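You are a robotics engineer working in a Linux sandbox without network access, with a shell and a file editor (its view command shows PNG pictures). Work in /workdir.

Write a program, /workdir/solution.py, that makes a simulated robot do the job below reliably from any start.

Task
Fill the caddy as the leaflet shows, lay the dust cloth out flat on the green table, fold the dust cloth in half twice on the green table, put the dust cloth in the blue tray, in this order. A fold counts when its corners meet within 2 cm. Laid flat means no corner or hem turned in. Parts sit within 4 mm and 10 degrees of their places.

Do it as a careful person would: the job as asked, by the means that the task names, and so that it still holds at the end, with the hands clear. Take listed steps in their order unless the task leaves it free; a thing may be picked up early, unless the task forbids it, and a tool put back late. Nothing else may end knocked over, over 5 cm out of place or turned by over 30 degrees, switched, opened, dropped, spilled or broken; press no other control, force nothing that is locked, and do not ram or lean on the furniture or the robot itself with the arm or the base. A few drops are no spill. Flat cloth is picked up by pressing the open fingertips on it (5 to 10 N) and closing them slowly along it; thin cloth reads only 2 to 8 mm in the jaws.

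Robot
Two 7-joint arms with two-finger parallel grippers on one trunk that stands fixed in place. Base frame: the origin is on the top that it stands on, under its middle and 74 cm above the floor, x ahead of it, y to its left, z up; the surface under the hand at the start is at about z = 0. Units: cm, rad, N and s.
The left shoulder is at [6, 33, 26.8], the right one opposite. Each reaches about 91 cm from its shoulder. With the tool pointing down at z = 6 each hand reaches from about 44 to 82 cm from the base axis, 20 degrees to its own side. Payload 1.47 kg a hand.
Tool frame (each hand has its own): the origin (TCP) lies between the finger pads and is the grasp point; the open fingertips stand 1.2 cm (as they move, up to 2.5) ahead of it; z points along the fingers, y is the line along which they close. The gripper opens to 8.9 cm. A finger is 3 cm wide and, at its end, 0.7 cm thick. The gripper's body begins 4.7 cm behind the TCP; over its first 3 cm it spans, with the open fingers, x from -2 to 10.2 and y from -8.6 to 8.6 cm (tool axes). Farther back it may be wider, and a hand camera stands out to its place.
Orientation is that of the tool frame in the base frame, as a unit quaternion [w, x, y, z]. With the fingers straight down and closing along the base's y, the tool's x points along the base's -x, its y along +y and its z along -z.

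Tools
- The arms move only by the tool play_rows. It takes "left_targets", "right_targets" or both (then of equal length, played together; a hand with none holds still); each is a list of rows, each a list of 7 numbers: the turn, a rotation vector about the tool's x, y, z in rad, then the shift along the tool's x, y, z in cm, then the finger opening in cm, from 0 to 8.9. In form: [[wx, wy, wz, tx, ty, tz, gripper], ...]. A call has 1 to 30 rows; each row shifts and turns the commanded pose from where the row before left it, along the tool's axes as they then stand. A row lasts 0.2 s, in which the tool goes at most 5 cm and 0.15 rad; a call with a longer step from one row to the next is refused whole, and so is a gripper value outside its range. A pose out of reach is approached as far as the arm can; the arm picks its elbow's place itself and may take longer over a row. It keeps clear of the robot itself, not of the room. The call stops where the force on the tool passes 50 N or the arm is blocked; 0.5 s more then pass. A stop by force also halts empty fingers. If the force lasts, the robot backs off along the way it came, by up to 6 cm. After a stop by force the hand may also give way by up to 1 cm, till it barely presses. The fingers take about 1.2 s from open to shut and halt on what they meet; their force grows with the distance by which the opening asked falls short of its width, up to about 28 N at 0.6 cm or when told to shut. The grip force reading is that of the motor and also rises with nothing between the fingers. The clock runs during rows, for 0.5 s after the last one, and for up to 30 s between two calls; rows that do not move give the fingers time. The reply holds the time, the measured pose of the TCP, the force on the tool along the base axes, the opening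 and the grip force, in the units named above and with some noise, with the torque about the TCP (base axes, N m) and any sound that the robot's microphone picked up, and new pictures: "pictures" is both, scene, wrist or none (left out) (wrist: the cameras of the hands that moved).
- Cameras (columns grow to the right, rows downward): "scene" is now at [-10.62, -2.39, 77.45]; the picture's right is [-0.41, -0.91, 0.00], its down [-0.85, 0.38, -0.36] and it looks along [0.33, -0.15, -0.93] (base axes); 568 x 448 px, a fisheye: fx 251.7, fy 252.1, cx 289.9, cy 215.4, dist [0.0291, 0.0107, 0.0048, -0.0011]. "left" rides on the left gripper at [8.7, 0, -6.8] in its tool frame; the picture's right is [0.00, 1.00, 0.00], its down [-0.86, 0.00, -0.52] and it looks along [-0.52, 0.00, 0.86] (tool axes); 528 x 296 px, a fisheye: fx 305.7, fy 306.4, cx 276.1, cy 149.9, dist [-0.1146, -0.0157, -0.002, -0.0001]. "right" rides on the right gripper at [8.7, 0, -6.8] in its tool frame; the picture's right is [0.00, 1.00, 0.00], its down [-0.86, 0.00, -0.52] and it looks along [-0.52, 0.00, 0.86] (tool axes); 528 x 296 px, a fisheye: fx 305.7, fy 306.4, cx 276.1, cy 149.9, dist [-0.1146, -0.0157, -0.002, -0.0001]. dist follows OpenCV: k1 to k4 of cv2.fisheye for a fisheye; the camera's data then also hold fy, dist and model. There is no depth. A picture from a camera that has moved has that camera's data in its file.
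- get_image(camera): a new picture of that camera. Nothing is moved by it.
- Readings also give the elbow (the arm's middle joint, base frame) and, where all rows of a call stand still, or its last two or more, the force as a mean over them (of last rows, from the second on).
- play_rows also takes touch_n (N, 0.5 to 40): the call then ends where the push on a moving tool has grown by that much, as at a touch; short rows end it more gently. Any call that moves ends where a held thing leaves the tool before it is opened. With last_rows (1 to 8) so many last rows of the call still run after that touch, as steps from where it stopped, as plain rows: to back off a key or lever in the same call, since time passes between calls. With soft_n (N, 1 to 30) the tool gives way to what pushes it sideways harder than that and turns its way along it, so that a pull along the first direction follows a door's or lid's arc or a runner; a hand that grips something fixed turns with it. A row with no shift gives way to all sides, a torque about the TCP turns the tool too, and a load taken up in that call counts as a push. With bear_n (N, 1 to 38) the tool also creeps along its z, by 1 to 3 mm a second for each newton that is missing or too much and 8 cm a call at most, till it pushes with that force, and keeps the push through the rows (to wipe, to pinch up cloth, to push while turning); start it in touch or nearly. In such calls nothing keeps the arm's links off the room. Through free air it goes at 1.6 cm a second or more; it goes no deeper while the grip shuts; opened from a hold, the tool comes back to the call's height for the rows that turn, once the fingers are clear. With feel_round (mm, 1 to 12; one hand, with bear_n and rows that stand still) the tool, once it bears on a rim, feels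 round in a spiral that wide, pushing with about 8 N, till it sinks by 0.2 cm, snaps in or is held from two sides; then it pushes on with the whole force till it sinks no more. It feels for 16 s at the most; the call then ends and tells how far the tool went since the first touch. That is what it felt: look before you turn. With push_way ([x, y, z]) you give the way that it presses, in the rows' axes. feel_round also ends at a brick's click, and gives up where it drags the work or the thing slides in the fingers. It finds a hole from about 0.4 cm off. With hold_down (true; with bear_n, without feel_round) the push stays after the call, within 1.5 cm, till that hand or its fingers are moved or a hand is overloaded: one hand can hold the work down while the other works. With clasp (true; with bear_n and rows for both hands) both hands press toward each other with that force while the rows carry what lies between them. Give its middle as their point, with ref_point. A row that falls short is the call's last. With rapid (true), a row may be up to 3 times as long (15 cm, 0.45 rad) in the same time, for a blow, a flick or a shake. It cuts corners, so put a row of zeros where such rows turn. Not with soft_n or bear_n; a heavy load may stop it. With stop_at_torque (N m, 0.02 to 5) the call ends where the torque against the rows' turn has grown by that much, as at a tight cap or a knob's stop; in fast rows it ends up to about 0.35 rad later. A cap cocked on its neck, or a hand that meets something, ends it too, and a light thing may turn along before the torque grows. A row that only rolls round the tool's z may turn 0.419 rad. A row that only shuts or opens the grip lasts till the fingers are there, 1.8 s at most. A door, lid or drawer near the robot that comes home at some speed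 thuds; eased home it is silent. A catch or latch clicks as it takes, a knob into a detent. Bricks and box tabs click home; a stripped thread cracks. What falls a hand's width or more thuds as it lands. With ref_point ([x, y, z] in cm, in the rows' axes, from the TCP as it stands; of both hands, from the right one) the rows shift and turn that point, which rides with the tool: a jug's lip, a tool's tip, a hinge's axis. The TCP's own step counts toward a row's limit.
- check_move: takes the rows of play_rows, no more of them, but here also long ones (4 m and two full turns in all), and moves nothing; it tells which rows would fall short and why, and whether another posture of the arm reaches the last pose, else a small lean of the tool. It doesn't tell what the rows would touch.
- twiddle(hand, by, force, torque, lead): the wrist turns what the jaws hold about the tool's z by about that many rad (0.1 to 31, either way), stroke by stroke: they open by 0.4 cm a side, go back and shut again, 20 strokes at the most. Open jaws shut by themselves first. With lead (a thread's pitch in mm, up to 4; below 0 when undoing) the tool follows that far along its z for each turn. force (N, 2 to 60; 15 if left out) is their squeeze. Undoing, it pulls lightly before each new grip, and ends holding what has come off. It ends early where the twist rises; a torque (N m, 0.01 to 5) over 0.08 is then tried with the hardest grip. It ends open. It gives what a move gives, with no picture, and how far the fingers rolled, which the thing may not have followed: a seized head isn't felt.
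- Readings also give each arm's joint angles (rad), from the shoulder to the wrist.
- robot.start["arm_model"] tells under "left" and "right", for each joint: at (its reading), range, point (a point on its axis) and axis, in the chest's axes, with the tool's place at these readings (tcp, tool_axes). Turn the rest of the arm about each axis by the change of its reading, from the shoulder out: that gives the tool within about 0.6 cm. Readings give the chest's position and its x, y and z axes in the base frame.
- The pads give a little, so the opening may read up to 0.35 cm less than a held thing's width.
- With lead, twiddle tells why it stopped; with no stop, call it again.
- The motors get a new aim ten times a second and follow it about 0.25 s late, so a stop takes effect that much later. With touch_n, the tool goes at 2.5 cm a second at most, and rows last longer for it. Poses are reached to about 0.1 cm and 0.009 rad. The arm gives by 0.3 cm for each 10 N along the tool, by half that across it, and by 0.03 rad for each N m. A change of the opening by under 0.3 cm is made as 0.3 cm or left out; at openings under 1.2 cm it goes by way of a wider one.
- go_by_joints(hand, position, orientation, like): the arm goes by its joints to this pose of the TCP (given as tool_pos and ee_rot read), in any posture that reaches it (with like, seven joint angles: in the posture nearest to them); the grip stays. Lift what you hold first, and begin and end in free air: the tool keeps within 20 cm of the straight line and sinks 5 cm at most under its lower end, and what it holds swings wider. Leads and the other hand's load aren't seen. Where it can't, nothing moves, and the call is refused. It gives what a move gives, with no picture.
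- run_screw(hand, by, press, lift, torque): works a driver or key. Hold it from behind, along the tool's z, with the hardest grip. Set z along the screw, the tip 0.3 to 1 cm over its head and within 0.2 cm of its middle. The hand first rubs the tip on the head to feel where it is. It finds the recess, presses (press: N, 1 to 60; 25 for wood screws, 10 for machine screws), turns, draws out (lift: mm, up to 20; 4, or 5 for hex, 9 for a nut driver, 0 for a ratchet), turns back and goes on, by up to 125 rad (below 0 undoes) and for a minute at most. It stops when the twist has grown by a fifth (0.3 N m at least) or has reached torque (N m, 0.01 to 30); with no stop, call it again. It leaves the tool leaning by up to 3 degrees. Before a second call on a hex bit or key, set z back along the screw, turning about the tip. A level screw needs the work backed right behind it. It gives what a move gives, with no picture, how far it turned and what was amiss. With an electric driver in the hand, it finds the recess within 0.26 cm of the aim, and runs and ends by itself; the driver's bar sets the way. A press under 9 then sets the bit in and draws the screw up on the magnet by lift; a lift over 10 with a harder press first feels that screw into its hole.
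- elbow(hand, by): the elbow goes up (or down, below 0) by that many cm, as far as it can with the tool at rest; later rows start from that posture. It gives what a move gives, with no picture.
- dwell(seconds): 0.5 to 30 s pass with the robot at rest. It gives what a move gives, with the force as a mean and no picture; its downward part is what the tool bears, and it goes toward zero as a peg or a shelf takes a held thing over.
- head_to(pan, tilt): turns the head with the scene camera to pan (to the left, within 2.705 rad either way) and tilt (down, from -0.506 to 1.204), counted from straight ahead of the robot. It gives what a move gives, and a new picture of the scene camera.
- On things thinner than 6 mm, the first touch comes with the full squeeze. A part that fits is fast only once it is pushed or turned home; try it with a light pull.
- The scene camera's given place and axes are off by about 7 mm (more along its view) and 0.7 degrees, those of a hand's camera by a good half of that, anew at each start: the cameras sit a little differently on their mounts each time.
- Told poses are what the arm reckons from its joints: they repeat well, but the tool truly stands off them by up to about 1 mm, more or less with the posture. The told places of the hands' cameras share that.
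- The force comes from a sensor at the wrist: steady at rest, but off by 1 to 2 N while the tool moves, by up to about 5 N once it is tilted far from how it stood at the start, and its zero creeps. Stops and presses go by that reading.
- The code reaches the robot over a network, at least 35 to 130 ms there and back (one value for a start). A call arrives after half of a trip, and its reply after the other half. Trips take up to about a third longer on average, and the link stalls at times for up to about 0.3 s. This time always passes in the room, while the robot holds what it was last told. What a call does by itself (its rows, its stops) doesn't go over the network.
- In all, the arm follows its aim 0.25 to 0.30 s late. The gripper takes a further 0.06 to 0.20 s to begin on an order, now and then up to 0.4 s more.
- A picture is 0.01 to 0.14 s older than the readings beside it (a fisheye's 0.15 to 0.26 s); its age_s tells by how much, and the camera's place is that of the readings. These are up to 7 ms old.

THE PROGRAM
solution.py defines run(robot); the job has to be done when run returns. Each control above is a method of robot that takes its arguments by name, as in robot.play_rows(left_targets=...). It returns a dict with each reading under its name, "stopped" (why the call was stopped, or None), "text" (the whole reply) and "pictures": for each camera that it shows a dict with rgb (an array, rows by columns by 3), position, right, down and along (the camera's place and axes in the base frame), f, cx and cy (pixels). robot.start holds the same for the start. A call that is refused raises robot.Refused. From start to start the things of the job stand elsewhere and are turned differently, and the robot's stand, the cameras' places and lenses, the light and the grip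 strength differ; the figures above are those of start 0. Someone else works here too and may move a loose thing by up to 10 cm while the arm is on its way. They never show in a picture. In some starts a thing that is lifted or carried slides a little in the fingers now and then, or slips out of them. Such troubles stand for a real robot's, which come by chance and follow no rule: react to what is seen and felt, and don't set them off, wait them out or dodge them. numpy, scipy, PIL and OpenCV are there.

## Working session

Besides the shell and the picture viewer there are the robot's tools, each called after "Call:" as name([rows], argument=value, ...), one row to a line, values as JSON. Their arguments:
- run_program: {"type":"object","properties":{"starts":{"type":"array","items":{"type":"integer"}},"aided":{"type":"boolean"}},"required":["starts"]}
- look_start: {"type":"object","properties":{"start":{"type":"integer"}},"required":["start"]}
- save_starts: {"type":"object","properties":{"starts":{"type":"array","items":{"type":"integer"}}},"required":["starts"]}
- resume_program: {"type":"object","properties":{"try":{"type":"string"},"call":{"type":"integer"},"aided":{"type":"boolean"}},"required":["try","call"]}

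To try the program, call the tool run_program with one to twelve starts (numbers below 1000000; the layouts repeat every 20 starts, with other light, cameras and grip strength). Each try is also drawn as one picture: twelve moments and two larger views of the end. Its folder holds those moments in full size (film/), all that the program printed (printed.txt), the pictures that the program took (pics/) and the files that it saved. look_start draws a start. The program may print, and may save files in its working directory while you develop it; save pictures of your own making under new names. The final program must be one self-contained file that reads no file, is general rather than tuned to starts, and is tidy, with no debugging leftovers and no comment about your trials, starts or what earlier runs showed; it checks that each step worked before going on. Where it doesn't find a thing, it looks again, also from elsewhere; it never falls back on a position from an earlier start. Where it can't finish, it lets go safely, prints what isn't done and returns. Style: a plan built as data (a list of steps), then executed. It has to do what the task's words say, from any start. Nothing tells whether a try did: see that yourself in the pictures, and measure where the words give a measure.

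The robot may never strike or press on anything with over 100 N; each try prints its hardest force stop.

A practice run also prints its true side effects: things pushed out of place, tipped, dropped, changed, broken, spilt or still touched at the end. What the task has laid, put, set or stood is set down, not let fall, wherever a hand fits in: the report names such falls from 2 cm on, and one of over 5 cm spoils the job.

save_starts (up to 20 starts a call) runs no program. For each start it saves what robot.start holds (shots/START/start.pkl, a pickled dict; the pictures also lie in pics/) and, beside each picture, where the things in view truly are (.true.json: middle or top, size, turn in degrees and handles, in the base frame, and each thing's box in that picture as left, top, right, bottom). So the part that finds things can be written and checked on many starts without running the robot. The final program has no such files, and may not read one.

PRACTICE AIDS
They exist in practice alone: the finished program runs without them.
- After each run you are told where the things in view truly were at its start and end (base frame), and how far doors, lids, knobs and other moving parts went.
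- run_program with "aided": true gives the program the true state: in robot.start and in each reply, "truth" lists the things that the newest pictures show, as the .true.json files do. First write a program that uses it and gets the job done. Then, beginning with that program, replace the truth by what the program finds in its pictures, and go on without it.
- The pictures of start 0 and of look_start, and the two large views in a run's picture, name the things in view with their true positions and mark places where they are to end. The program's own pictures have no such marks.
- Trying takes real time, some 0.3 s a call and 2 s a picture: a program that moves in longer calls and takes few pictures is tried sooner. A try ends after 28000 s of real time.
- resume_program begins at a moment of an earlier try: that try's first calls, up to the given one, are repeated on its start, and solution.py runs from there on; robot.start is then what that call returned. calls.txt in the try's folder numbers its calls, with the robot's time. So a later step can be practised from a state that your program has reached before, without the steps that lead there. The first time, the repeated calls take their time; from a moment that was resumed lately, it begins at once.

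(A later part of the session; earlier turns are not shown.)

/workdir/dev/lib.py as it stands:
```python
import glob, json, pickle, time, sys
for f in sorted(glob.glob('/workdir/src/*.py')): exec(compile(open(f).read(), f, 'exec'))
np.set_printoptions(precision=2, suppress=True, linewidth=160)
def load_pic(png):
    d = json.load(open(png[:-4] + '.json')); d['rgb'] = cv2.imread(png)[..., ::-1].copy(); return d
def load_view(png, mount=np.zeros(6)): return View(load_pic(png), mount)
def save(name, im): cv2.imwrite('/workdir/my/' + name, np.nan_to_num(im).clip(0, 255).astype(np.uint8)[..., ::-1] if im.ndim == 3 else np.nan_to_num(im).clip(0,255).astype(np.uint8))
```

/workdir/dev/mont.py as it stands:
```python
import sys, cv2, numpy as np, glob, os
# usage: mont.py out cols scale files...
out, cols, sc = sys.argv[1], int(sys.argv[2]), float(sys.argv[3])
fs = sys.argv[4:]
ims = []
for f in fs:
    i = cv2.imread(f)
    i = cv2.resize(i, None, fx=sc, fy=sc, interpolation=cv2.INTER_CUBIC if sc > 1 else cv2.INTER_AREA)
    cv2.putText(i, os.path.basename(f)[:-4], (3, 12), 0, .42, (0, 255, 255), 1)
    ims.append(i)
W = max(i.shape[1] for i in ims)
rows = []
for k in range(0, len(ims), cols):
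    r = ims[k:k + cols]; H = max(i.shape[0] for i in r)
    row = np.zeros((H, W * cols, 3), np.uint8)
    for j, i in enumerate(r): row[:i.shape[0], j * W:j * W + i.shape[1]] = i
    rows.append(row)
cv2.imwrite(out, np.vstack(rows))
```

```bash
cd /workdir; cat src/f_cloth.py; cat dev/spy.py; cat dev/tail_g.py
```

```text
# ---------------------------------------------------------------- seeing the cloth

LONG, SHORT = 42.0, 30.0
OTHER = {LEFT: RIGHT, RIGHT: LEFT}
SIDE = {LEFT: 1, RIGHT: -1}


def cloth_cells(view, grid, z=0.3):
    """Which cells show cloth: warmer than the table, but neither wood nor a white arm."""
    rgb = cv2.GaussianBlur(view.colours(grid.points(z)), (0, 0), 0.8)
    (red, yellow), (table_red, table_yellow) = tints(rgb), table_tint(view)
    with np.errstate(invalid='ignore'):
        cloth = (red - table_red > 0.12) & (np.abs(yellow - table_yellow - 0.02) < 0.13) & (rgb[..., 1] > 45)
    return cloth & grid.possible


def outline_of(cells, grid):
    """The outline of the largest patch of cells, counter-clockwise in steps of 2 mm, or None."""
    cells = cv2.morphologyEx(cells.astype(np.uint8), cv2.MORPH_CLOSE, np.ones((3, 3)))
    contours = cv2.findContours(cells, cv2.RETR_EXTERNAL, cv2.CHAIN_APPROX_NONE)[0]
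    largest = max(contours, key=cv2.contourArea, default=None)
    if largest is None or cv2.contourArea(largest) * grid.cell ** 2 < 12:
        return None
    points = largest[:, 0, ::-1] * grid.cell + grid.origin
    if cv2.contourArea(points.astype(np.float32), oriented=True) < 0:
        points = points[::-1]
    points = gaussian_filter1d(points, 1.0, axis=0, mode='wrap')
    along = np.concatenate([[0], np.cumsum(norm(np.diff(points, axis=0)))])
    return np.stack([np.interp(np.arange(0, along[-1], 0.2), along, points[:, i]) for i in (0, 1)], 1)


def cross(a, b):
    return a[..., 0] * b[..., 1] - a[..., 1] * b[..., 0]


def tips_of(outline):
    """The points that stick out of an outline: (how much like a corner, place, outward heading), best first."""
    def wedge(reach):
        back, ahead = np.roll(outline, reach, 0) - outline, np.roll(outline, -reach, 0) - outline
        return np.degrees(np.arctan2(cross(ahead, back), (ahead * back).sum(1))) % 360, back, ahead

    angles = np.array([wedge(reach)[0] for reach in (6, 12, 20)])
    _, back, ahead = wedge(15)
    sharpness = angles.mean(0)
    tips = []
    for i in np.flatnonzero(sharpness < 140):
        if sharpness[i] <= np.take(sharpness, range(i - 10, i + 11), mode='wrap').min():
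            likeness = 1 - np.abs(angles[:, i] - (98, 90, 88)).mean() / 45
            tips.append((likeness, outline[i], heading(-back[i] / norm(back[i]) - ahead[i] / norm(ahead[i]))))
    return sorted(tips, key=lambda tip: -tip[0])


# ---------------------------------------------------------------- handling the cloth

class Cloth:
    def __init__(self, arms, tray):
        self.arms, self.tray = arms, tray
        self.outward = {}

    def on_table(self, grid):
        x, y = np.moveaxis(grid.xy, -1, 0)
        grid.possible = (x > 6) & (x < self.tray.far_edge - 0.8)
        return grid

    def overview(self):
        grid = self.on_table(Grid(6, 56, -52, 30, 0.25))
        return outline_of(cloth_cells(self.arms.look('scene'), grid), grid)

    def close_view(self, hand, xy, radius=14):
        grid = self.on_table(Grid.around(xy, radius, 0.12))
        return outline_of(cloth_cells(self.arms.look(hand), grid), grid)

    def pinch_pose(self, hand, xy, outward, z, later=None):
        """A hand pose that closes along a heading; with later, one that can then be turned to that heading."""
        options = []
        for yaw in (nearest(outward + 90, azimuth(hand, xy) + 180), nearest(outward - 90, azimuth(hand, xy) + 180)):
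            inward = np.clip((20.5 - norm(xy - SHOULDER[hand])) * 2.2, 0, 25)
            strain = abs(yaw - 180 - azimuth(hand, xy))
            if later is not None:
                strain = max(strain, abs(yaw + nearest(later - outward, 0) - 180))
            options.append((strain, pose(xy, z, yaw, -unit(azimuth(hand, xy)) * inward)))
        return min(options, key=lambda option: option[0])[1]

    def squeeze(self, hands, press=7):
        """Press the open fingers on the cloth and close them slowly; gives the hands that hold it."""
        rows = {hand: [[0] * 6 + [float(opening)] for opening in [self.arms.opening[hand]] * 3
                       + list(np.linspace(self.arms.opening[hand], 0, 7)[1:])] for hand in hands}
        self.arms.opening.update({hand: 0 for hand in hands})
        self.arms.play(rows, bear_n=press)
        return [hand for hand in hands if self.holds(hand)]

    def holds(self, hand):
        return self.arms.opening[hand] == 0 and self.arms.width(hand) > 0.08

    def pinch_tip(self, hand, tip, outward, inset=3.6, later=None, opening=5.6):
        """Look closely at a tip of the cloth and pinch it."""
        arms = self.arms
        for _ in range(2):
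            hover = self.pinch_pose(hand, tip - unit(outward) * inset, outward, 13, later)
            arms.go({hand: at_height(hover, max(16, min(arms.pose(hand)[2], 20)))}, {hand: hover}, opening={hand: opening}, rest=1)
            outline = self.close_view(hand, tip)
            seen = [t for t in tips_of(outline) if norm(t[1] - tip) < 4 and abs(nearest(t[2] - outward, 0)) < 60] if outline is not None else []
            if not seen:
                break
            _, tip, outward = max(seen, key=lambda t: t[0] - norm(t[1] - tip) / 4)
            break
        low = self.pinch_pose(hand, tip - unit(outward) * inset, outward, 3.2, later)
        arms.go({hand: at_height(low, 9)}, {hand: at_height(low, 5)})
        arms.move({hand: low}, step=0.5, touch_n=6)
        self.outward[hand] = outward - low[3]
        return bool(self.squeeze([hand]))

    def let_go(self, *hands, z=14):
        self.arms.fingers({hand: 5.6 for hand in hands})
        self.arms.move({hand: at_height(self.arms.pose(hand), max(z, self.arms.pose(hand)[2])) for hand in hands})

    def facing(self, hand, xy, z, outward, lean=(0, 0)):
        """A pose in which the corner that a hand holds points along a heading, as far as the wrist allows."""
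        middle = azimuth(hand, xy) + 180
        return pose(xy, z, np.clip(nearest(outward - self.outward[hand], middle), middle - 160, middle + 160), lean)

    def trail(self, hand):
        """Let the cloth hang from one hand, then lay it down so that its lowest corner lies out on the table."""
        arms, side = self.arms, SIDE[hand]
        here = arms.pose(hand)
        top = pose((22, 0), 54, 180 + azimuth(hand, (22, 0)) + np.clip(here[3] - 180 - azimuth(hand, here), -60, 60), unit(azimuth(hand, (22, 0))) * 30)
        end = pose((self.tray.far_edge - 5, side * 20), 22, top[3] - azimuth(hand, top) + azimuth(hand, (48, side * 20)))
        arms.go({hand: at_height(here, max(here[2], 25))}, {hand: top}, step=3.5, rest=5)
        arms.go({hand: end}, step=2.5, rest=2)
        outline = self.overview()
        way = (top - end)[:2] / norm((top - end)[:2])
        near = outline[norm(outline - top[:2]) < 30]
        tip = near[np.argmax(near @ way)]
        return tip, heading(tip - near[norm(near - tip) < 5].mean(0))

    def stretch(self, x, z, outward, least):
        """Hold the cloth between both hands and draw them apart till it is taut; gives their distance."""
        arms = self.arms

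        def apart(span):
            return {hand: self.facing(hand, (x, self.middle + SIDE[hand] * span / 2), z, SIDE[hand] * outward) for hand in SIDE}

        arms.go({hand: at_height(arms.pose(hand), max(arms.pose(hand)[2], 20)) for hand in SIDE}, apart(least), step=3, rest=1)
        arms.move(apart(56), step=0.4, touch_n=2.5)
        return norm((arms.pose(LEFT) - arms.pose(RIGHT))[:2])


# ---- dev only
import sys, time, json, pickle, traceback
np.set_printoptions(precision=2, suppress=True, linewidth=200)
LOG = open('log.txt', 'w', buffering=1)
def log(*a): print(*a, file=LOG)
class Spy:
    def __init__(s, robot): s.r = robot; s.start = robot.start; s.n = 0; s.truth = robot.start.get('truth', [])
    def __getattr__(s, name):
        f = getattr(s.r, name)
        def call(**kw):
            r = f(**kw); s.n += 1
            if r.get('truth'): s.truth = r['truth']
            who = '>'.join(fr.name for fr in traceback.extract_stack()[:-1] if fr.name not in ('play', 'move', 'go', 'run', '<module>', 'call', 'wrapped') and 'solution' in fr.filename)
            if name == 'get_image': log(s.n, who, 'PIC', kw['camera']); return r
            if 'left_tool_pos' not in r: log(s.n, who, name, r['text'][:100]); return r
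            a = Arms.__new__(Arms); a.reading = r
            hands = [h for h in (LEFT, RIGHT) if h + '_targets' in kw or kw.get('hand') == h]
            odd = [l[l.find("(row"):][:130] if "(row" in l else l[:150] for l in r['text'].split('\n') if any(w in l for w in ('out of reach', 'sound', 'fall short', 'felt', 'sank'))]
            log(s.n, who, 't%.0f' % r['t'], *[f"{h[0]}{a.pose(h).round(1).tolist()} F{a.force(h).round(1).tolist()} w{a.width(h)} e{np.round(r[h+'_elbow']).astype(int).tolist()}".replace(' ', '').replace('F', ' F').replace('w', ' w').replace('e[', ' e[') for h in hands], (r['stopped'] or '').split(':')[-1][:42], *odd)
            return r
        return call
def trace(owner, *names):
    for name in names:
        def make(f, name):
            def wrapped(*a, **k):
                r = f(*a, **k); log('   =', name, *[x for x in a if isinstance(x, str)], str(r)[:300].replace('array', '').replace('\n', '')); return r
            return wrapped
        if isinstance(owner, dict): owner[name] = make(owner[name], name)
        else: setattr(owner, name, make(getattr(owner, name), name))
def truth(robot, tag='', cam='scene'):
    r = robot.get_image(camera=cam)
    for t in robot.truth:
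        if t['name'] == 'dust cloth':
            log('   TRUTH', tag, t['own_corners'], 'open', t['lies_open'], 'top', t['top_z']); return np.array(t['own_corners'])

def resumed(robot, far=54., middle=0.):
    robot = Spy(robot); arms = Arms(robot); tray = Tray(arms); c = Cloth(arms, tray)
    tray.far_edge = far; c.middle = middle
    if 'left_tool_pos' not in arms.reading: arms.reading = robot.dwell(seconds=0.5)
    for h in SIDE:
        arms.opening[h] = 0 if arms.width(h) < 1.5 else round(arms.width(h), 1)
        c.outward[h] = SIDE[h] * 90 - arms.pose(h)[3]
    return robot, arms, tray, c

def corners(robot, cam='scene'):
    robot.get_image(camera=cam)
    t = [t for t in robot.truth if t['name'] == 'dust cloth'][0]
    return np.array(t['own_corners']), t
def sides(C): return np.array([norm(C[i] - C[j]) for i, j in ((0,1),(2,3),(1,2),(0,3),(0,2),(1,3))]).round(1)
RES = open('res.txt', 'w', buffering=1)
def res(*a): print(*a, file=RES)
def report(robot, tag):
    C, t = corners(robot); res(tag, 'n', robot.n, sides(C), C.tolist(), t['lies_open'], t['top_z']); return C

def clear_pose(hand, xy, z, yaw, level=True):
    """lean so that the wrist is >= 23 from the shoulder; level: only about the closing axis"""
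    out = np.asarray(xy[:2]) - SHOULDER[hand]; way = unit(yaw) * np.sign(unit(yaw) @ out) if level else out / norm(out)
    lean = next((a for a in range(0, 31) if norm(out + way * 27 * math.sin(math.radians(a))) >= 23), 30)
    return pose(np.asarray(xy[:2]) + way * 2.6 * math.sin(math.radians(lean)), z, yaw, -way * lean)
def pinch_rows(c, ways, opening, press=7, share=0.5):
    rows = {}
    for h, way in ways.items():
        p = c.arms.pose(h); v = tool_axes(p).T @ np.append(way, 0) * opening * share; n = 7
        rows[h] = [[0] * 6 + [opening]] * 3 + [[0, 0, 0, *(v / n).tolist(), opening * (1 - (i + 1) / n)] for i in range(n)]
        c.arms.opening[h] = 0
    c.arms.play(rows, bear_n=press)
    return [c.arms.width(h) for h in ways]
def tip_pose(xy, z, yaw, lean):
    p = pose(xy, z, yaw, lean); d = p[:3] - to_base(p, (0, 0, -2.6)); return shifted(p, d[:2], d[2])
def variant(options):
    import os
    f = '/workdir/my/counter'; k = int(open(f).read()) if os.path.exists(f) else 0
    open(f, 'w').write(str(k + 1)); res('variant', options[k % len(options)]); return options[k % len(options)]
def squeeze2(arms, hands, opening, press, n=7, end=0.0, still=3):
    rows = {h: [[0] * 6 + [opening]] * still + [[0] * 6 + [end + (opening - end) * (1 - (i + 1) / n)] for i in range(n)] for h in hands}
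    for h in hands: arms.opening[h] = end
    arms.play(rows, bear_n=press)
    return [arms.width(h) for h in hands]
def reach_of(o): return np.interp(o, (0, 2.8, 4.4, 5.9, 7.3, 8.9), (2.6, 2.6, 2.45, 2.2, 1.85, 1.2))
def nose_pose(xy, z, way, pitch, o):
    """hand pose by the tip of its leading (lower) finger; fingers point back against way"""
    p = pose(xy, z, way + 270, -unit(way) * pitch)
    return np.concatenate([to_base(p, (0, -o / 2, reach_of(o))), p[3:]])
def glide(arms, stations, step=1.0, **options):
    """stations: (poses, opening); opening changes along the way"""
    now = {h: arms.pose(h) for h in SIDE}; rows = {h: [] for h in SIDE}
    for poses, o in stations:
        n = max(math.ceil(max(norm((poses[h] - now[h])[:3]) / step, norm((poses[h] - now[h])[3:]) / 6, abs(o - arms.opening[h]) / 0.8, 1)) for h in SIDE)
        for h in SIDE:
            r = arms.rows(h, now[h], poses[h], n)
            for row, oo in zip(r, np.linspace(arms.opening[h], o, n + 1)[1:]): row[6] = float(oo)
            rows[h] += r; arms.opening[h] = o
        now = poses
    return arms.play(rows, **options)
def run(robot):
    robot, arms, tray, c = resumed(robot)
    deep, gap, fin, pitch = variant([(-2.4, 0.35, 0.2, 35), (-2.0, 0.35, -0.3, 40), (-2.4, 0.35, 0.2, 25)])
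    def rep(tag):
        C, t = corners(robot); res(tag, C[[0, 3, 1, 2]].tolist(), 'max', sides(C).max(), t['top_z'], [arms.width(h) for h in SIDE], robot.n); return C
    C = rep('start')
    arms.go({RIGHT: pose((57, -15), 8, 270)}, {RIGHT: pose((57, -15), 1.6, 270)}); arms.go({RIGHT: pose((55, -15), 1.6, 270)})
    arms.move({RIGHT: pose((52, -15), 1.6, 270)}, step=0.2, touch_n=3); res('touch', arms.pose(RIGHT), arms.force(RIGHT))
    edge = arms.pose(RIGHT)[0] - 0.7
    arms.go({RIGHT: pose((56, -15), 1.6, 270)}, {RIGHT: pose((56, -15), 10, 270)})
    y0 = C[:, 1].mean(); ys = {LEFT: y0 + 22.2 - 2.3, RIGHT: y0 + 2.0}
    at = lambda x, z, o, pitch=40: ({h: nose_pose((edge + x, ys[h]), z, 0, pitch, o) for h in SIDE}, o)
    arms.go(at(4, 8, 7)[0], opening={h: 7 for h in SIDE})
    res(glide(arms, [at(4, deep, 7), at(gap, deep, 7)], touch_n=8)); rep('under')
    res(glide(arms, [at(gap, 0.6, 4), at(fin, 0.8, 2.5), at(fin, 0.8, 0), at(fin, 0.8, 0)], step=0.6)); arms.look(RIGHT)
    D = rep('gripped')
    at = lambda x, z, o, pitch: ({h: tip_pose((x, ys[h]), z, 270, (-pitch, 0)) for h in SIDE}, o)
    arms.go(at(edge + 3, 3, 0, 25)[0], at(edge + 6, 4, 0, 10)[0], step=1.5)
    arms.go(at(edge - 4.5, 11.5, 0, 0)[0], step=1.5); D = rep('top'); arms.look(RIGHT); arms.look(LEFT)
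    near = D[[0, 3], 0].mean(); bite = D[[1, 2], 2].mean() - 11.5; res('bite', bite)
    arms.go(at(near + bite + 5, 6.3, 0, -pitch)[0], at(near + bite, 1.6, 0, -pitch)[0], step=1.5); rep('laid'); arms.look(RIGHT)
    glide(arms, [at(near + bite - 1, 2.4, 2.5, -pitch), at(near - 1.5, 3.5, 2.5, -pitch + 10), at(near - 1, 10, 2.5, -10)], step=0.6)
    rep('free'); arms.look(RIGHT)
```

```bash
cd /workdir; cat src/b_parts.py; cat src/d_caddy.py
```

```text
# ---------------------------------------------------------------- the caddy and its parts

CADDY_HALF, CADDY_TOP = np.array([10.02, 6.24]), 2.5
WELLS = {'yellow pot': (6.21, 2.78), 'blue pot': (0.0, 2.78), 'green pot': (-6.21, 2.78)}
BRUSH_HOLE, PEG = (6.22, -3.32), (-5.48, -3.35)
WELL_RADIUS, HOLE_RADIUS, PEG_RADIUS, PEG_TOP = 2.32, 0.81, 1.1, 5.4
POT_HEIGHT, LID_RADIUS, DOT_RADIUS = 6.0, 2.27, 1.38
TAPE_HEIGHT, TAPE_RADIUS, CORE_RADIUS = 2.4, 2.55, 1.43
BRUSH_FOOT, BRUSH_LENGTH, HANDLE_LENGTH, HANDLE_RADIUS, FERRULE_RADIUS = 0.6, 12.5, 7.43, 0.66, 0.8
LEAFLET_HALF, LEAFLET_HEIGHT, LEAFLET_SLOPE, LEAFLET_DEPTH = 21.0, 26.5, 0.45, 19.3
FLAT_ON_TABLE = (5, 5, 0, 0, 0, 0)


def caddy_shape(camera):
    edges = [circle_edge((*well, CADDY_TOP), WELL_RADIUS, +1) for well in WELLS.values()]
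    edges.append(circle_edge((*BRUSH_HOLE, CADDY_TOP), HOLE_RADIUS, +1, 16))
    return edges + box_edges(camera, CADDY_HALF, CADDY_TOP)


def pot_shape(camera):
    lid = UP * POT_HEIGHT
    return [circle_edge(lid, DOT_RADIUS, +1), circle_edge(lid, LID_RADIUS, -1, facing=-camera)]


def tape_shape(camera):
    top = UP * TAPE_HEIGHT
    return [circle_edge(top, CORE_RADIUS, +1), circle_edge(top, TAPE_RADIUS, -1)]


def brush_shape(camera):
    side = np.append(unit(heading(camera) + 90), 0)
    edges = [line_edge(way * HANDLE_RADIUS + UP * 2.8, way * HANDLE_RADIUS + UP * 6.0, -way, 6) for way in (side, -side)]
    points, tangents, _ = circle_edge(UP * HANDLE_LENGTH, FERRULE_RADIUS, +1, 60, facing=camera, arc=40)
    return edges + [(points, tangents, np.tile(-UP, (len(points), 1)))]


def held_brush_shape(camera):
    points, tangents, _ = circle_edge((0, 0, 0), HANDLE_RADIUS, +1, 36, facing=camera, arc=50)
    return brush_shape(camera) + [(points, tangents, np.tile(UP, (len(points), 1)))]


def caddy_pattern(u, v):
    outside = np.maximum(np.abs(u) - CADDY_HALF[0], np.abs(v) - CADDY_HALF[1])
    pattern = np.where(outside < 0, 1.0, np.where(outside < 2, 0.0, np.nan))
    for well in WELLS.values():
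        pattern[np.hypot(u - well[0], v - well[1]) < WELL_RADIUS] = 0.35
    pattern[np.hypot(u - BRUSH_HOLE[0], v - BRUSH_HOLE[1]) < HOLE_RADIUS] = 0.1
    return pattern


def ring_pattern(inner, outer, middle):
    def pattern(u, v):
        r = np.hypot(u, v)
        return np.select([r < inner, r < outer, r < outer + 0.9], [middle, 1.0, 0.15], np.nan)
    return pattern


def leaflet_pattern(u, v):
    """The foot of the leaflet's face lies along u, and the face leans back toward +v."""
    outside = np.maximum(np.abs(u) - LEAFLET_HALF, -v)
    return np.where((outside < 2.5) & (v < 2.5), (outside < 0) * 1.0, np.nan)


def best_place(views, grid, z, channel, pattern, radius, yaws=(0,)):
    """The pose at which one of the views looks most like a pattern at a height, and how much."""
    found = []
    for view in views:
        likeness, yaw = match(channel(view.colours(grid.points(z))), grid, pattern, radius, yaws)
        cell = peak(likeness)
        found.append((likeness[cell], pose(grid.xy[cell], 0, yaw[cell])))
    return max(found, key=lambda f: f[0])


def find_leaflet(views):
    """Pose of the middle of the leaflet's front foot, or None."""
    def paper(rgb):
        return np.clip(redness(rgb), -40, 0) + np.minimum(whiteness(rgb), 150) / 4
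    likeness, where = best_place(views, Grid(2, 40, -112, -25, 0.5), 0, paper, leaflet_pattern, 24, range(60, 121, 3))
    return where if likeness > 0.55 else None


def find_caddy(views, grid, yaws=range(0, 360, 6)):
    likeness, where = best_place(views, grid, CADDY_TOP, warmth, caddy_pattern, 14.5, yaws)
    return where if likeness > 0.6 else None


def lid_name(view, where):
    """Which pot it is, by the colour of its dot against its white lid."""
    dot, ring = (np.nanmedian(view.colours(to_base(where, circle_edge(UP * POT_HEIGHT, r, 1)[0])[None])[0], 0)
                 for r in (0.7, 1.8))
    red, _, blue = np.log((dot + 5) / (ring + 5))
    return 'yellow pot' if red - blue > 0.3 else 'blue pot' if blue - red > 0.35 else 'green pot'


def find_pot(views, grid, name, foot=0.0):
    found = []
    for view in views:
        likeness, _ = match(whiteness(view.colours(grid.points(foot + POT_HEIGHT))), grid,
                            ring_pattern(DOT_RADIUS, LID_RADIUS, 0.25), 3.3)
        while likeness.max() > 0.55:
            rough = pose(grid.xy[peak(likeness)], foot)
            likeness[norm(grid.xy - rough[:2]) < 3.5] = 0
            where, (share,), _ = fit_shape([view], pot_shape, whiteness, rough, FLAT_ON_TABLE, (0.5, 0.3))
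            if share > 0.6 and lid_name(view, where) == name:
                found.append((share, where))
    return max(found, key=lambda f: f[0])[1] if found else None


def find_tape(views, grid, foot=0.0):
    found = []
    for view in views:
        likeness, rough = best_place([view], grid, foot + TAPE_HEIGHT, blueness,
                                     ring_pattern(CORE_RADIUS, TAPE_RADIUS, 0.0), 3.6)
        if likeness > 0.55:
            where, (share,), _ = fit_shape([view], tape_shape, blueness, at_height(rough, foot), FLAT_ON_TABLE, (0.5, 0.3))
            found.append((share, where))
    share, where = max(found, key=lambda f: f[0], default=(0, None))
    return where if share > 0.6 else None


def find_brush(views, grid, foot=BRUSH_FOOT):
    """The brush stands where a plumb line runs through red from end to end of its handle."""
    def red_along(view, heights):
        colours = [redness(view.colours(grid.points(foot + z))) for z in heights]
        return np.mean(np.clip((np.nan_to_num(colours) - 35) / 25, 0, 1), 0)

    score = sum(red_along(view, np.linspace(2.2, 6.2, 9)) - 0.5 * red_along(view, (-0.3, 7.6, 8.3)) for view in views)
    score *= grid.possible
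    if score.max() < 0.5:
        return None
    rough = pose(grid.xy[peak(score)], foot)
    where, shares, _ = fit_shape(views, brush_shape, deep_redness, rough, FLAT_ON_TABLE, (0.6, 0.4, 0.3))
    return where if max(shares) > 0.55 else None


# ---------------------------------------------------------------- filling the caddy

class Part:
    """What is known of a part.  Its pose is that of the middle of its foot."""

    def __init__(self, seat, seat_z, rim_z, table_z, height, radius, width, grip_z, shape, channel, find):
        self.seat, self.seat_z, self.rim_z, self.table_z = seat, seat_z, rim_z, table_z
        self.height, self.radius, self.width, self.grip_z = height, radius, width, grip_z
        self.shape, self.channel, self.find = shape, channel, find


def pot(name):
    return Part(WELLS[name], 0.6, CADDY_TOP, 0.0, POT_HEIGHT, LID_RADIUS, 4.5, 5.8, pot_shape, whiteness,
                lambda views, grid, foot: find_pot(views, grid, name, foot))


PARTS = {name: pot(name) for name in WELLS}
PARTS['tape roll'] = Part(PEG, 2.55, PEG_TOP, 0.0, TAPE_HEIGHT, TAPE_RADIUS, 5.0, 2.9, tape_shape, blueness, find_tape)
PARTS['brush'] = Part(BRUSH_HOLE, 0.6, CADDY_TOP, BRUSH_FOOT, BRUSH_LENGTH, 1.1, 1.8, 8.5, held_brush_shape, deep_redness,
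                      find_brush)
LOOKOUTS = [pose((28, -78), 42, 150, unit(-30) * 25), pose((30, -55), 42, 180, (25, 0)),
            pose((30, -36), 40, 180, (20, 0)), pose((38, -66), 36, 180, (10, 0)), pose((28, -84), 36, 120, (0, -10))]
TRAVEL_Z = 23.0


class Caddy:
    """The right hand's work at the caddy."""

    def __init__(self, arms):
        self.arms = arms
        self.leaflet = self.where = None
        self.parts = {}
        self.seated = set()

    def grid(self, near=None, cell=0.3):
        """Where to search: round a place or the whole side of the table, but not on the leaflet's drawings."""
        grid = Grid(2, 60, -104, -8, cell) if near is None else Grid.around(near, 16 + 20 * cell, cell)
        if self.leaflet is not None:
            grid.possible = gap_to_leaflet(grid.points(0), self.leaflet) > 1.5
        return grid

    def seat(self, name):
        part = PARTS[name]
        return pose(to_base(self.where, (*part.seat, 0)), part.seat_z)

    def note_caddy(self, view):
        """Bring the caddy's pose up to date from a view; False if it isn't seen."""
        for rough in (lambda: self.where, lambda: find_caddy([view], self.grid(self.where, 0.5))):
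            guess = rough()
            if guess is not None:
                where, (share,), _ = fit_shape([view], caddy_shape, lightness, guess, (5, 5, 0, 20, 0, 0))
                if share > 0.25:
                    self.where = where
                    self.parts.update({name: self.seat(name) for name in self.seated})
                    return True
        return False

    def note_parts(self, views, names):
        """Bring the poses of parts on the table up to date; gives the names of those seen."""
        found = {name: PARTS[name].find(views, self.grid(self.parts.get(name)), PARTS[name].table_z) for name in names}
        found = {name: where for name, where in found.items() if where is not None}
        self.parts.update(found)
        return set(found)

    def survey(self, names):
        """Look over the table from one place after another till the caddy and these parts are found."""
        views = []
        self.where = None
        for name in names:
            self.parts.pop(name, None)
        self.arms.rise(RIGHT, 40)
        for lookout in LOOKOUTS:
            self.arms.go({RIGHT: lookout}, rest=1)
            views.append(self.arms.look(RIGHT))
            if len(views) < 2:
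                continue
            self.leaflet = find_leaflet(views)
            self.where = find_caddy(views, self.grid(cell=0.5))
            self.note_parts(views, [name for name in names if name not in self.parts])
            if self.where is not None and self.leaflet is not None and set(names) <= set(self.parts):
                return views
        if self.where is None:
            raise Trouble('the caddy was not found')
        return views

    def calibrate(self):
        """See the caddy from three sides, which shows how the camera really sits on the hand."""
        for _ in range(3):
            views = self.survey(list(PARTS))[:2]
            close = []
            for turn in (-75, 0, 75):
                station = pose(self.where[:2] + (3, 0), TRAVEL_Z, 180 + turn)
                self.arms.go({RIGHT: station}, rest=1)
                close.append(self.arms.look(RIGHT))
            where, shares, mount = fit_shape(close + views, caddy_shape, lightness, self.where, (5, 5, 0, 20, 0, 0),
                                             (1.3, 0.8, 0.5, 0.3, 0.3), np.zeros(6))
            if min(shares[:3]) > 0.5:
                self.where, self.arms.mount[RIGHT] = where, mount
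                return
        raise Trouble('the caddy could not be measured')

    def room(self, points, but=None):
        """The least gap between some points and the things on the table."""
        gaps = [gap_to_post(points, SHOULDER[RIGHT], 8.0, 60), gap_to_box(points, self.where, CADDY_HALF, CADDY_TOP - 1.2),
                gap_to_post(points, to_base(self.where, (*PEG, 0)), PEG_RADIUS, PEG_TOP) + (9 if but == 'tape roll' else 0)]
        if self.leaflet is not None:
            gaps.append(gap_to_leaflet(points, self.leaflet) - 0.5)
        for name, where in self.parts.items():
            if name != but:
                gaps.append(gap_to_post(points, where, PARTS[name].radius, where[2] + PARTS[name].height))
        if but != 'brush' and 'brush' in self.parts and 'brush' not in self.seated:
            gaps.append(gap_to_post(points, self.parts['brush'], 2.9, 2.5))
        return min(gap.min() for gap in gaps)

    def roomiest(self, name, stations, opening):
        """Of some hand poses, the one with enough room, little pitch and a short turn of the wrist."""
        outline = hand_outline(opening)
        yaw = self.arms.pose(RIGHT)[3]

        def merit(p):
            room = min(self.room(to_base(shifted(p, z=lift), outline), name) for lift in (0, 2, 4))
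            return min(room, 2.0) - norm(p[4:]) / 15 - abs(p[3] - yaw) / 400 - abs(p[3] - 180 - azimuth(RIGHT, p)) / 400

        stations = [p for p in stations if wrist_in_reach(RIGHT, p)]
        if not stations:
            raise Trouble(f'the {name} is out of reach')
        return max(stations, key=merit)

    def grasp_pose(self, name):
        part, where = PARTS[name], self.parts[name]
        return self.roomiest(name, [easy_pose(RIGHT, where, where[2] + part.grip_z, pitch, turn)
                                    for turn in range(-160, 161, 10) for pitch in (0, -12, 12, -22)], part.width + 1.6)

    def pick(self, name):
        """Take a part up; gives its pose at the moment of gripping."""
        part, arms = PARTS[name], self.arms
        loose = [other for other in PARTS if other not in self.seated]
        for _ in range(5):
            if name not in self.parts:
                self.survey(loose)
            if name not in self.parts:
                raise Trouble(f'the {name} was not found')
            grasp = self.grasp_pose(name)
            hover = at_height(grasp, self.parts[name][2] + part.height + 4.5)
            if name == 'brush':
                hover = shifted(hover, unit(grasp[3]) * -3)
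            hover[2] = max(hover[2], 11)
            arms.go({RIGHT: at_height(arms.pose(RIGHT), TRAVEL_Z - 5)}, {RIGHT: at_height(hover, TRAVEL_Z - 5)}, {RIGHT: hover},
                    opening={RIGHT: part.width + 1.6}, rest=1)
            before = self.parts[name]
            view = arms.look(RIGHT)
            self.note_caddy(view)
            if name not in self.note_parts([view], loose):
                del self.parts[name]
                continue
            if norm((self.parts[name] - before)[:2]) > 1.0:
                continue
            grasp[:2] = self.parts[name][:2]
            arms.go({RIGHT: at_height(grasp, hover[2] - 1)})
            if arms.move({RIGHT: grasp}, step=0.5, touch_n=6):
                arms.fingers({RIGHT: 0})
                if abs(arms.width(RIGHT) - part.width) < 0.6:
                    return self.parts.pop(name)
                arms.fingers({RIGHT: part.width + 1.6})
            arms.rise(RIGHT, hover[2])
        raise Trouble(f'the {name} could not be gripped')

    def see_in_hand(self, name, view, expected):
        """The held part's pose as the hand's camera shows it, or None.  It slides and swings about the grip."""
        part = PARTS[name]
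        pivot = UP * min(part.grip_z, part.height)

        def shape(camera):
            return [(points - pivot, *rest) for points, *rest in part.shape(camera + pivot)]

        guess = np.concatenate([to_base(expected, pivot), expected[3:]])
        fits = [fit_shape([view], shape, part.channel, shifted(guess, z=-sunk), (0.04, 0.04, 1, 0, 1, 1), (0.7, 0.4, 0.3))
                for sunk in (0, 0.8, 1.6)]
        where, (share,), _ = max(fits, key=lambda fit: round(fit[1][0], 1))
        return np.concatenate([to_base(where, -pivot), where[3:]]) if share > 0.5 else None

    def carry_height(self, name, start, goal, held):
        """The lowest height at which the hand and the part it holds pass over everything between two poses."""
        part = PARTS[name]
        foot = np.vstack([circle_edge((0, 0, 0), part.radius, 1, 12)[0]])
        outline = np.vstack([hand_outline(part.width), to_local(start, to_base(held, foot))])
        z = start[2] - held[2] + max(part.rim_z, 3.7) + 1.0
        while z < TRAVEL_Z + 2 and min(self.room(to_base(at_height(p, z), outline)) for p in np.linspace(start, goal, 30)) < 1.2:
            z += 1.0
        return z

    def bring_over_seat(self, name, held):
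        """Carry the held part to above its seat; gives its pose there."""
        part, arms = PARTS[name], self.arms
        for _ in range(4):
            here, seat = arms.pose(RIGHT), self.seat(name)
            goal = self.roomiest(name, [carried(here, held, pose(seat, part.seat_z, held[3] + turn))
                                        for turn in range(-360, 361, 10)], part.width + 1.0)
            z = self.carry_height(name, here, goal, held)
            arms.go({RIGHT: at_height(here, z)}, step=2)
            arms.go({RIGHT: at_height(goal, z)}, step=3, rest=1)
            held = carried(held, here, arms.pose(RIGHT))
            view = arms.look(RIGHT)
            seen = self.see_in_hand(name, view, held)
            if seen is None and abs(arms.width(RIGHT) - part.width) > 0.6:
                raise Trouble(f'the {name} is not in the fingers')
            held = held if seen is None else seen
            if not self.note_caddy(view):
                here = arms.pose(RIGHT)
                arms.go({RIGHT: at_height(here, 30)}, rest=1)
                held = carried(held, here, arms.pose(RIGHT))
                self.note_caddy(arms.look(RIGHT))
            elif norm((self.seat(name) - seat)[:2]) < 1.0:
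                return held
        raise Trouble('the caddy is not where it was')

    def let_in(self, name, held):
        """Let the held part down into its seat, feeling for it if need be; False if it stays on the rim."""
        part, arms = PARTS[name], self.arms
        goal = carried(arms.pose(RIGHT), held, pose(self.seat(name), part.seat_z, held[3]))
        rim = shifted(goal, z=part.rim_z - part.seat_z + 0.6)
        arms.go({RIGHT: at_height(rim, arms.pose(RIGHT)[2])}, {RIGHT: rim}, step=1.5, rest=1)
        arms.go({RIGHT: rim})
        arms.move({RIGHT: goal}, step=0.2, touch_n=4)
        if arms.pose(RIGHT)[2] > goal[2] + 0.5:
            down = (tool_axes(arms.pose(RIGHT)).T @ -UP).tolist()
            arms.move(opening={RIGHT: 0}, rest=2, bear_n=7, feel_round=4, push_way=down)
        return arms.pose(RIGHT)[2] < goal[2] + 0.5

    def place(self, name, held):
        part, arms = PARTS[name], self.arms
        for _ in range(4):
            held = self.bring_over_seat(name, held)
            over = arms.pose(RIGHT)
            if self.let_in(name, held):
                arms.fingers({RIGHT: part.width + 1.0})
                arms.rise(RIGHT, part.seat_z + part.height + 4, step=2)
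                return
            held = carried(held, over, arms.pose(RIGHT))
        raise Trouble(f'the {name} does not go into its place')

    def is_seated(self, name):
        part, arms = PARTS[name], self.arms
        for z, back in ((18, 3), (20, 6)):
            arms.rise(RIGHT, 18)
            here = arms.pose(RIGHT)
            arms.go({RIGHT: pose(self.seat(name)[:2] - unit(here[3]) * back, z, here[3], here[4:])}, rest=1)
            view = arms.look(RIGHT)
            self.note_caddy(view)
            where = part.find([view], Grid.around(self.seat(name), 6, 0.2), part.seat_z)
            if where is not None and norm((where - self.seat(name))[:2]) < 0.4:
                return True
        return False

    def stow(self, name):
        """Put a part in its place, and start over if it slips on the way."""
        for _ in range(3):
            try:
                self.place(name, self.pick(name))
            except Trouble:
                if self.arms.width(RIGHT) > 1 and self.arms.opening[RIGHT] == 0:
                    raise
                self.arms.rise(RIGHT, 18)
            if self.is_seated(name):
                self.seated.add(name)
                self.parts[name] = self.seat(name)
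                return
        raise Trouble(f'the {name} does not sit in its place')
```

```bash
cd /workdir; for f in a b c e f; do echo "--- $f"; cat dev/tail_$f.py; done; cat dev/last.sh dev/top.py
```

```text
--- a
trace(Cloth, 'trail', 'stretch', 'pinch_tip')
def run(robot):
    robot = Spy(robot); arms = Arms(robot); tray = Tray(arms); c = Cloth(arms, tray)
    try:
        arms.rise(RIGHT, 40); arms.go({RIGHT: pose((30, -55), 42, 180, (25, 0))}, {RIGHT: ASIDE[RIGHT]})
        tray.make_room(); log('tray', tray.home, tray.where, tray.far_edge, tray.left_edge, arms.mount[LEFT])
        c.middle = min(0, tray.where[1] - 12 - 23.5)
        arms.go(ASIDE)
        outline = c.overview(); mid = outline.mean(0)
        arms.go({RIGHT: pose(np.maximum(mid, (30, -99)), 26, 180, (12, 0))}, rest=1)
        outline = c.close_view(RIGHT, mid, 22); tips = tips_of(outline); log(tips[:4]); truth(robot, 'heap', RIGHT)
        tips = [t for t in tips if norm(t[1] - SHOULDER[RIGHT]) > 17]
        hand = RIGHT
        if not c.pinch_tip(hand, tips[0][1], tips[0][2]): raise Trouble('first pinch')
        for k in range(2):
            tip, out = c.trail(hand); truth(robot, 'trail')
            other = OTHER[hand]
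            if not c.pinch_tip(other, tip, out, later=SIDE[other] * 90): raise Trouble('tip pinch')
            span = c.stretch(30, 30, 90, 24); truth(robot, 'stretch')
            if span > 44: break
            arms.go({other: shifted(arms.pose(other), (0, -SIDE[other] * 8))})
            c.let_go(hand); arms.go({hand: ASIDE[hand]}); hand = other
        both = lambda x, z, s: {h: c.facing(h, (x, c.middle + SIDE[h] * s / 2), z, SIDE[h] * 90) for h in SIDE}
        arms.go(both(22, 30, span - 1), both(19, 27, span - 1), step=2, rest=3)
        arms.go(both(tray.far_edge - 6, 7, span - 1), step=2, rest=2); truth(robot, 'laid')
        print('ok')
    except Trouble as e: print('TROUBLE', e); truth(robot, 'trouble')
--- b
trace(Cloth, 'stretch', 'pinch_tip')
def run(robot):
    robot, arms, tray, c = resumed(robot)
    c.middle = round((arms.pose(LEFT)[1] + arms.pose(RIGHT)[1]) / 2)
    try:
        tips = [t for t in tips_of(c.overview()) if t[1][0] < 36]; log(tips)
        _, tip, out = tips[0]
        hand = LEFT if tip[1] > c.middle else RIGHT; other = OTHER[hand]
        c.let_go(hand)
        c.pinch_tip(hand, tip, out, later=SIDE[hand] * 135); truth(robot, 'tip')
        span = c.stretch(40, 35, 135, 28); truth(robot, 'stretch')
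        both = lambda x, z, s, o, lean=(0, 0): {h: c.facing(h, (x, c.middle + SIDE[h] * s / 2), z, SIDE[h] * o, lean) for h in SIDE}
        arms.go(both(60, 35, span - 1, 135), both(60, 12, span - 1, 135), step=3, rest=2); truth(robot, 'over')
        arms.go(both(50, 8, span - 1, 135), both(26, 5, span - 1, 135), both(22, 3.0, span - 1, 135, (-8, 0)), step=2, rest=1); truth(robot, 'laid')
        c.let_go(LEFT, RIGHT); arms.go({h: at_height(arms.pose(h), 25) for h in SIDE}, ASIDE); truth(robot, 'free')
        tips = [t for t in tips_of(c.overview()) if t[1][0] > 40]; log(tips)
        tips = sorted(tips[:2], key=lambda t: -t[1][1])
        for h, t in zip((LEFT, RIGHT), tips): c.pinch_tip(h, t[1], t[2])
        span = c.stretch(40, 35, 45, 34); truth(robot, 'stretch')
        arms.go(both(15, 34, span - 1, 45, (-15, 0)), step=3, rest=4)
        arms.go(both(29, 28, span - 1, 45), both(48, 5, span - 1, 45), both(51, 3, span - 1, 45), step=2, rest=1); truth(robot, 'laid')
        c.let_go(LEFT, RIGHT); arms.go({h: at_height(arms.pose(h), 25) for h in SIDE}, ASIDE); truth(robot, 'free')
        print('ok')
    except Trouble as e: print('TROUBLE', e); truth(robot, 'trouble')
--- c
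trace(Cloth, 'stretch', 'pinch_tip')
def run(robot):
    robot, arms, tray, c = resumed(robot)
    try:
        tray.where = pose((33, 37), 0, 90); tray.locate(); tray.slide(pose((33, 42), 0, 90)); arms.go(ASIDE)
        both = lambda x, z, s, o, lean=(0, 0): {h: c.facing(h, (x, c.middle + SIDE[h] * s / 2), z, SIDE[h] * o, lean) for h in SIDE}
        truth(robot, 'before')
        tips = [t for t in tips_of(c.overview()) if t[1][0] > 40]; log(tips)
        tips = sorted(tips[:2], key=lambda t: -t[1][1])
        for h, t in zip((LEFT, RIGHT), tips):
            if not c.pinch_tip(h, t[1], t[2]): raise Trouble('pinch')
        truth(robot, 'pinched')
        span = c.stretch(40, 35, 45, 36); truth(robot, 'stretch')
        arms.go(both(17, 35, span - 1, 45, (-15, 0)), step=3, rest=4); truth(robot, 'hang')
        arms.go(both(19, 31, span - 1, 45, (-10, 0)), both(28, 24, span - 1, 45), step=2); truth(robot, 'mid')
        arms.go(both(46, 6, span - 1, 45), both(50, 3, span - 1, 45), step=2, rest=1); truth(robot, 'laid')
        c.let_go(LEFT, RIGHT); arms.go({h: at_height(arms.pose(h), 25) for h in SIDE}, ASIDE); truth(robot, 'free')
        print('ok')
    except Trouble as e: print('TROUBLE', e); truth(robot, 'trouble')
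--- e
def run(robot):
    robot, arms, tray, c = resumed(robot)
    st = {h: arms.pose(h) for h in SIDE}
    at = lambda y, z, pitch=0: {h: tip_pose((st[h][0], y), z, 180, (0, -pitch)) for h in SIDE}
    arms.move(at(7, 2.6, 38), step=0.6, opening={h: 4 for h in SIDE}); arms.move(at(11, 9, 30), at(5, 14, 0))
    C = report(robot, 'opened')
    hem = C.mean(0)[:2]
    st = {LEFT: pose(hem + (0, 22.2 - 2.1), 3.2, 270), RIGHT: pose(hem + (0, 1.9), 3.2, 90)}
    arms.go({LEFT: pose((45, 20), 16, 180), RIGHT: pose((28, -12), 16, 180)}, {h: at_height(p, 12) for h, p in st.items()}, {h: at_height(p, 6) for h, p in st.items()}, opening={h: 7 for h in SIDE}); arms.go(st, step=1)
    res(pinch_rows(c, {h: unit(0) for h in SIDE}, 7, share=0))
    report(robot, 'pinched')
    at = lambda x, z, pitch=0: {h: tip_pose((x, st[h][1]), z, st[h][3], (-pitch, 0)) for h in SIDE}
    arms.go(at(36, 17), at(22, 15.5, 15), step=2.5, rest=3)
    report(robot, 'hang')
    arms.go(at(33, 11, 20), at(42, 2.5, 40), at(45, 1.0, 45), step=2)
    report(robot, 'laid')
    arms.move(at(47, 3.0, 45), step=0.6, opening={h: 4 for h in SIDE}); arms.move(at(52, 9, 40))
    C = report(robot, 'opened')
    arms.go({LEFT: pose((44, 10), 14, 180), RIGHT: pose((44, -20), 14, 180)}, {RIGHT: ASIDE[RIGHT], LEFT: pose((44, -4), 12, 90)}, opening={LEFT: 7}); arms.look(LEFT)
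    hem = C.mean(0)[:2]
    low = pose(hem + (15.0 - 4.6, 11.1), 3.4, 90)
    arms.go({LEFT: at_height(low, 7)}); arms.go({LEFT: low}, step=1); arms.look(LEFT)
    res(pinch_rows(c, {LEFT: unit(0)}, 7, share=0))
    report(robot, 'pinched'); arms.look(LEFT)
    wall = 30.0
    at = lambda y, z, pitch=0: {LEFT: tip_pose((32.7, y), z, 180, (0, -pitch))}
    arms.go({LEFT: shifted(at_height(low, 20), (-6, 0))}, at(wall - 6, 13, 10), at(wall - 4, 11, 10), step=2.5, rest=3)
    report(robot, 'hang')
    arms.go(at(wall + 6, 9, 10), at(wall + 13, 6, 0), at(wall + 16, 4.5, -10), at(wall + 13, 1.5, -15), step=2)
    report(robot, 'laid'); arms.look(LEFT)
    arms.move(at(wall + 15.5, 2.0, -5), step=0.4, opening={LEFT: 6}); arms.move(at(wall + 15.5, 10, 0))
    arms.go({LEFT: pose((30, 42), 22, 180)}, rest=1); arms.look(LEFT)
    report(robot, 'free')
--- f
def run(robot):
    robot, arms, tray, c = resumed(robot)
    arms.go({LEFT: pose((32, 15), 14, 150)}, opening={LEFT: 5.6})
    here = arms.pose(LEFT); first = True
    for yaw, way, pitch in ((90,0,0),(90,90,15),(90,90,25),(135,0,0),(180,0,0),(180,180,15),(225,0,0),(225,145,12),(45,0,0),(145,145,20)):
        line = []
        for y in (22, 19, 16):
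            best = None
            for x in range(27, 9, -2):
                p = pose((x, y), 2.7, yaw, unit(way) * pitch)
                r = robot.r.check_move(left_targets=arms.rows(LEFT, here, at_height(p, 10), 1) + arms.rows(LEFT, at_height(p, 10), p, 1))
                if first: res(r['text']); first = False
                if 'short' in r['text'].split('\n')[0] and 'no row' not in r['text'].lower(): res('     ', x, y, r['text'][:150].replace('\n', ' ')) if y == 22 else 0; break
                best = x
            line.append(best)
        res(yaw, way, pitch, line)
#!/bin/bash
# last.sh run nlines npics cols scale
d=$(ls -d /workdir/runs/$1* | tail -1)
tail -${2:-30} $d/log.txt | sed -e 's/ e\[[-0-9,]*\]//g' -e 's/np.float64//g' | cut -c1-280
[ -n "$3" ] && cd $d/pics && python3 /workdir/dev/mont.py /workdir/my/a.png ${4:-3} ${5:-0.9} $(ls *${6}*.png | tail -$3)
# top.py out x0 x1 y0 y1 cell files... : top-down maps (x up, y left)
exec(open('/workdir/dev/lib.py').read())
out=sys.argv[1]; x0,x1,y0,y1,cell=map(float,sys.argv[2:7]); ims=[]
for f in sys.argv[7:]:
    g=Grid(x0,x1,y0,y1,cell); im=np.nan_to_num(load_view(f).colours(g.points(0.2)))[::-1,::-1].clip(0,255).astype(np.uint8).copy()
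    cv2.putText(im,f.split('/')[-1][:-4]+' '+f.split('/')[-3][:11],(3,12),0,.42,(255,255,0),1); ims.append(im)
n=max(1,1560//ims[0].shape[1])
while len(ims)%n and len(ims)>n: ims.append(ims[0]*0)
save(out,np.vstack([np.hstack(ims[i:i+n]) for i in range(0,len(ims),n)]))
```

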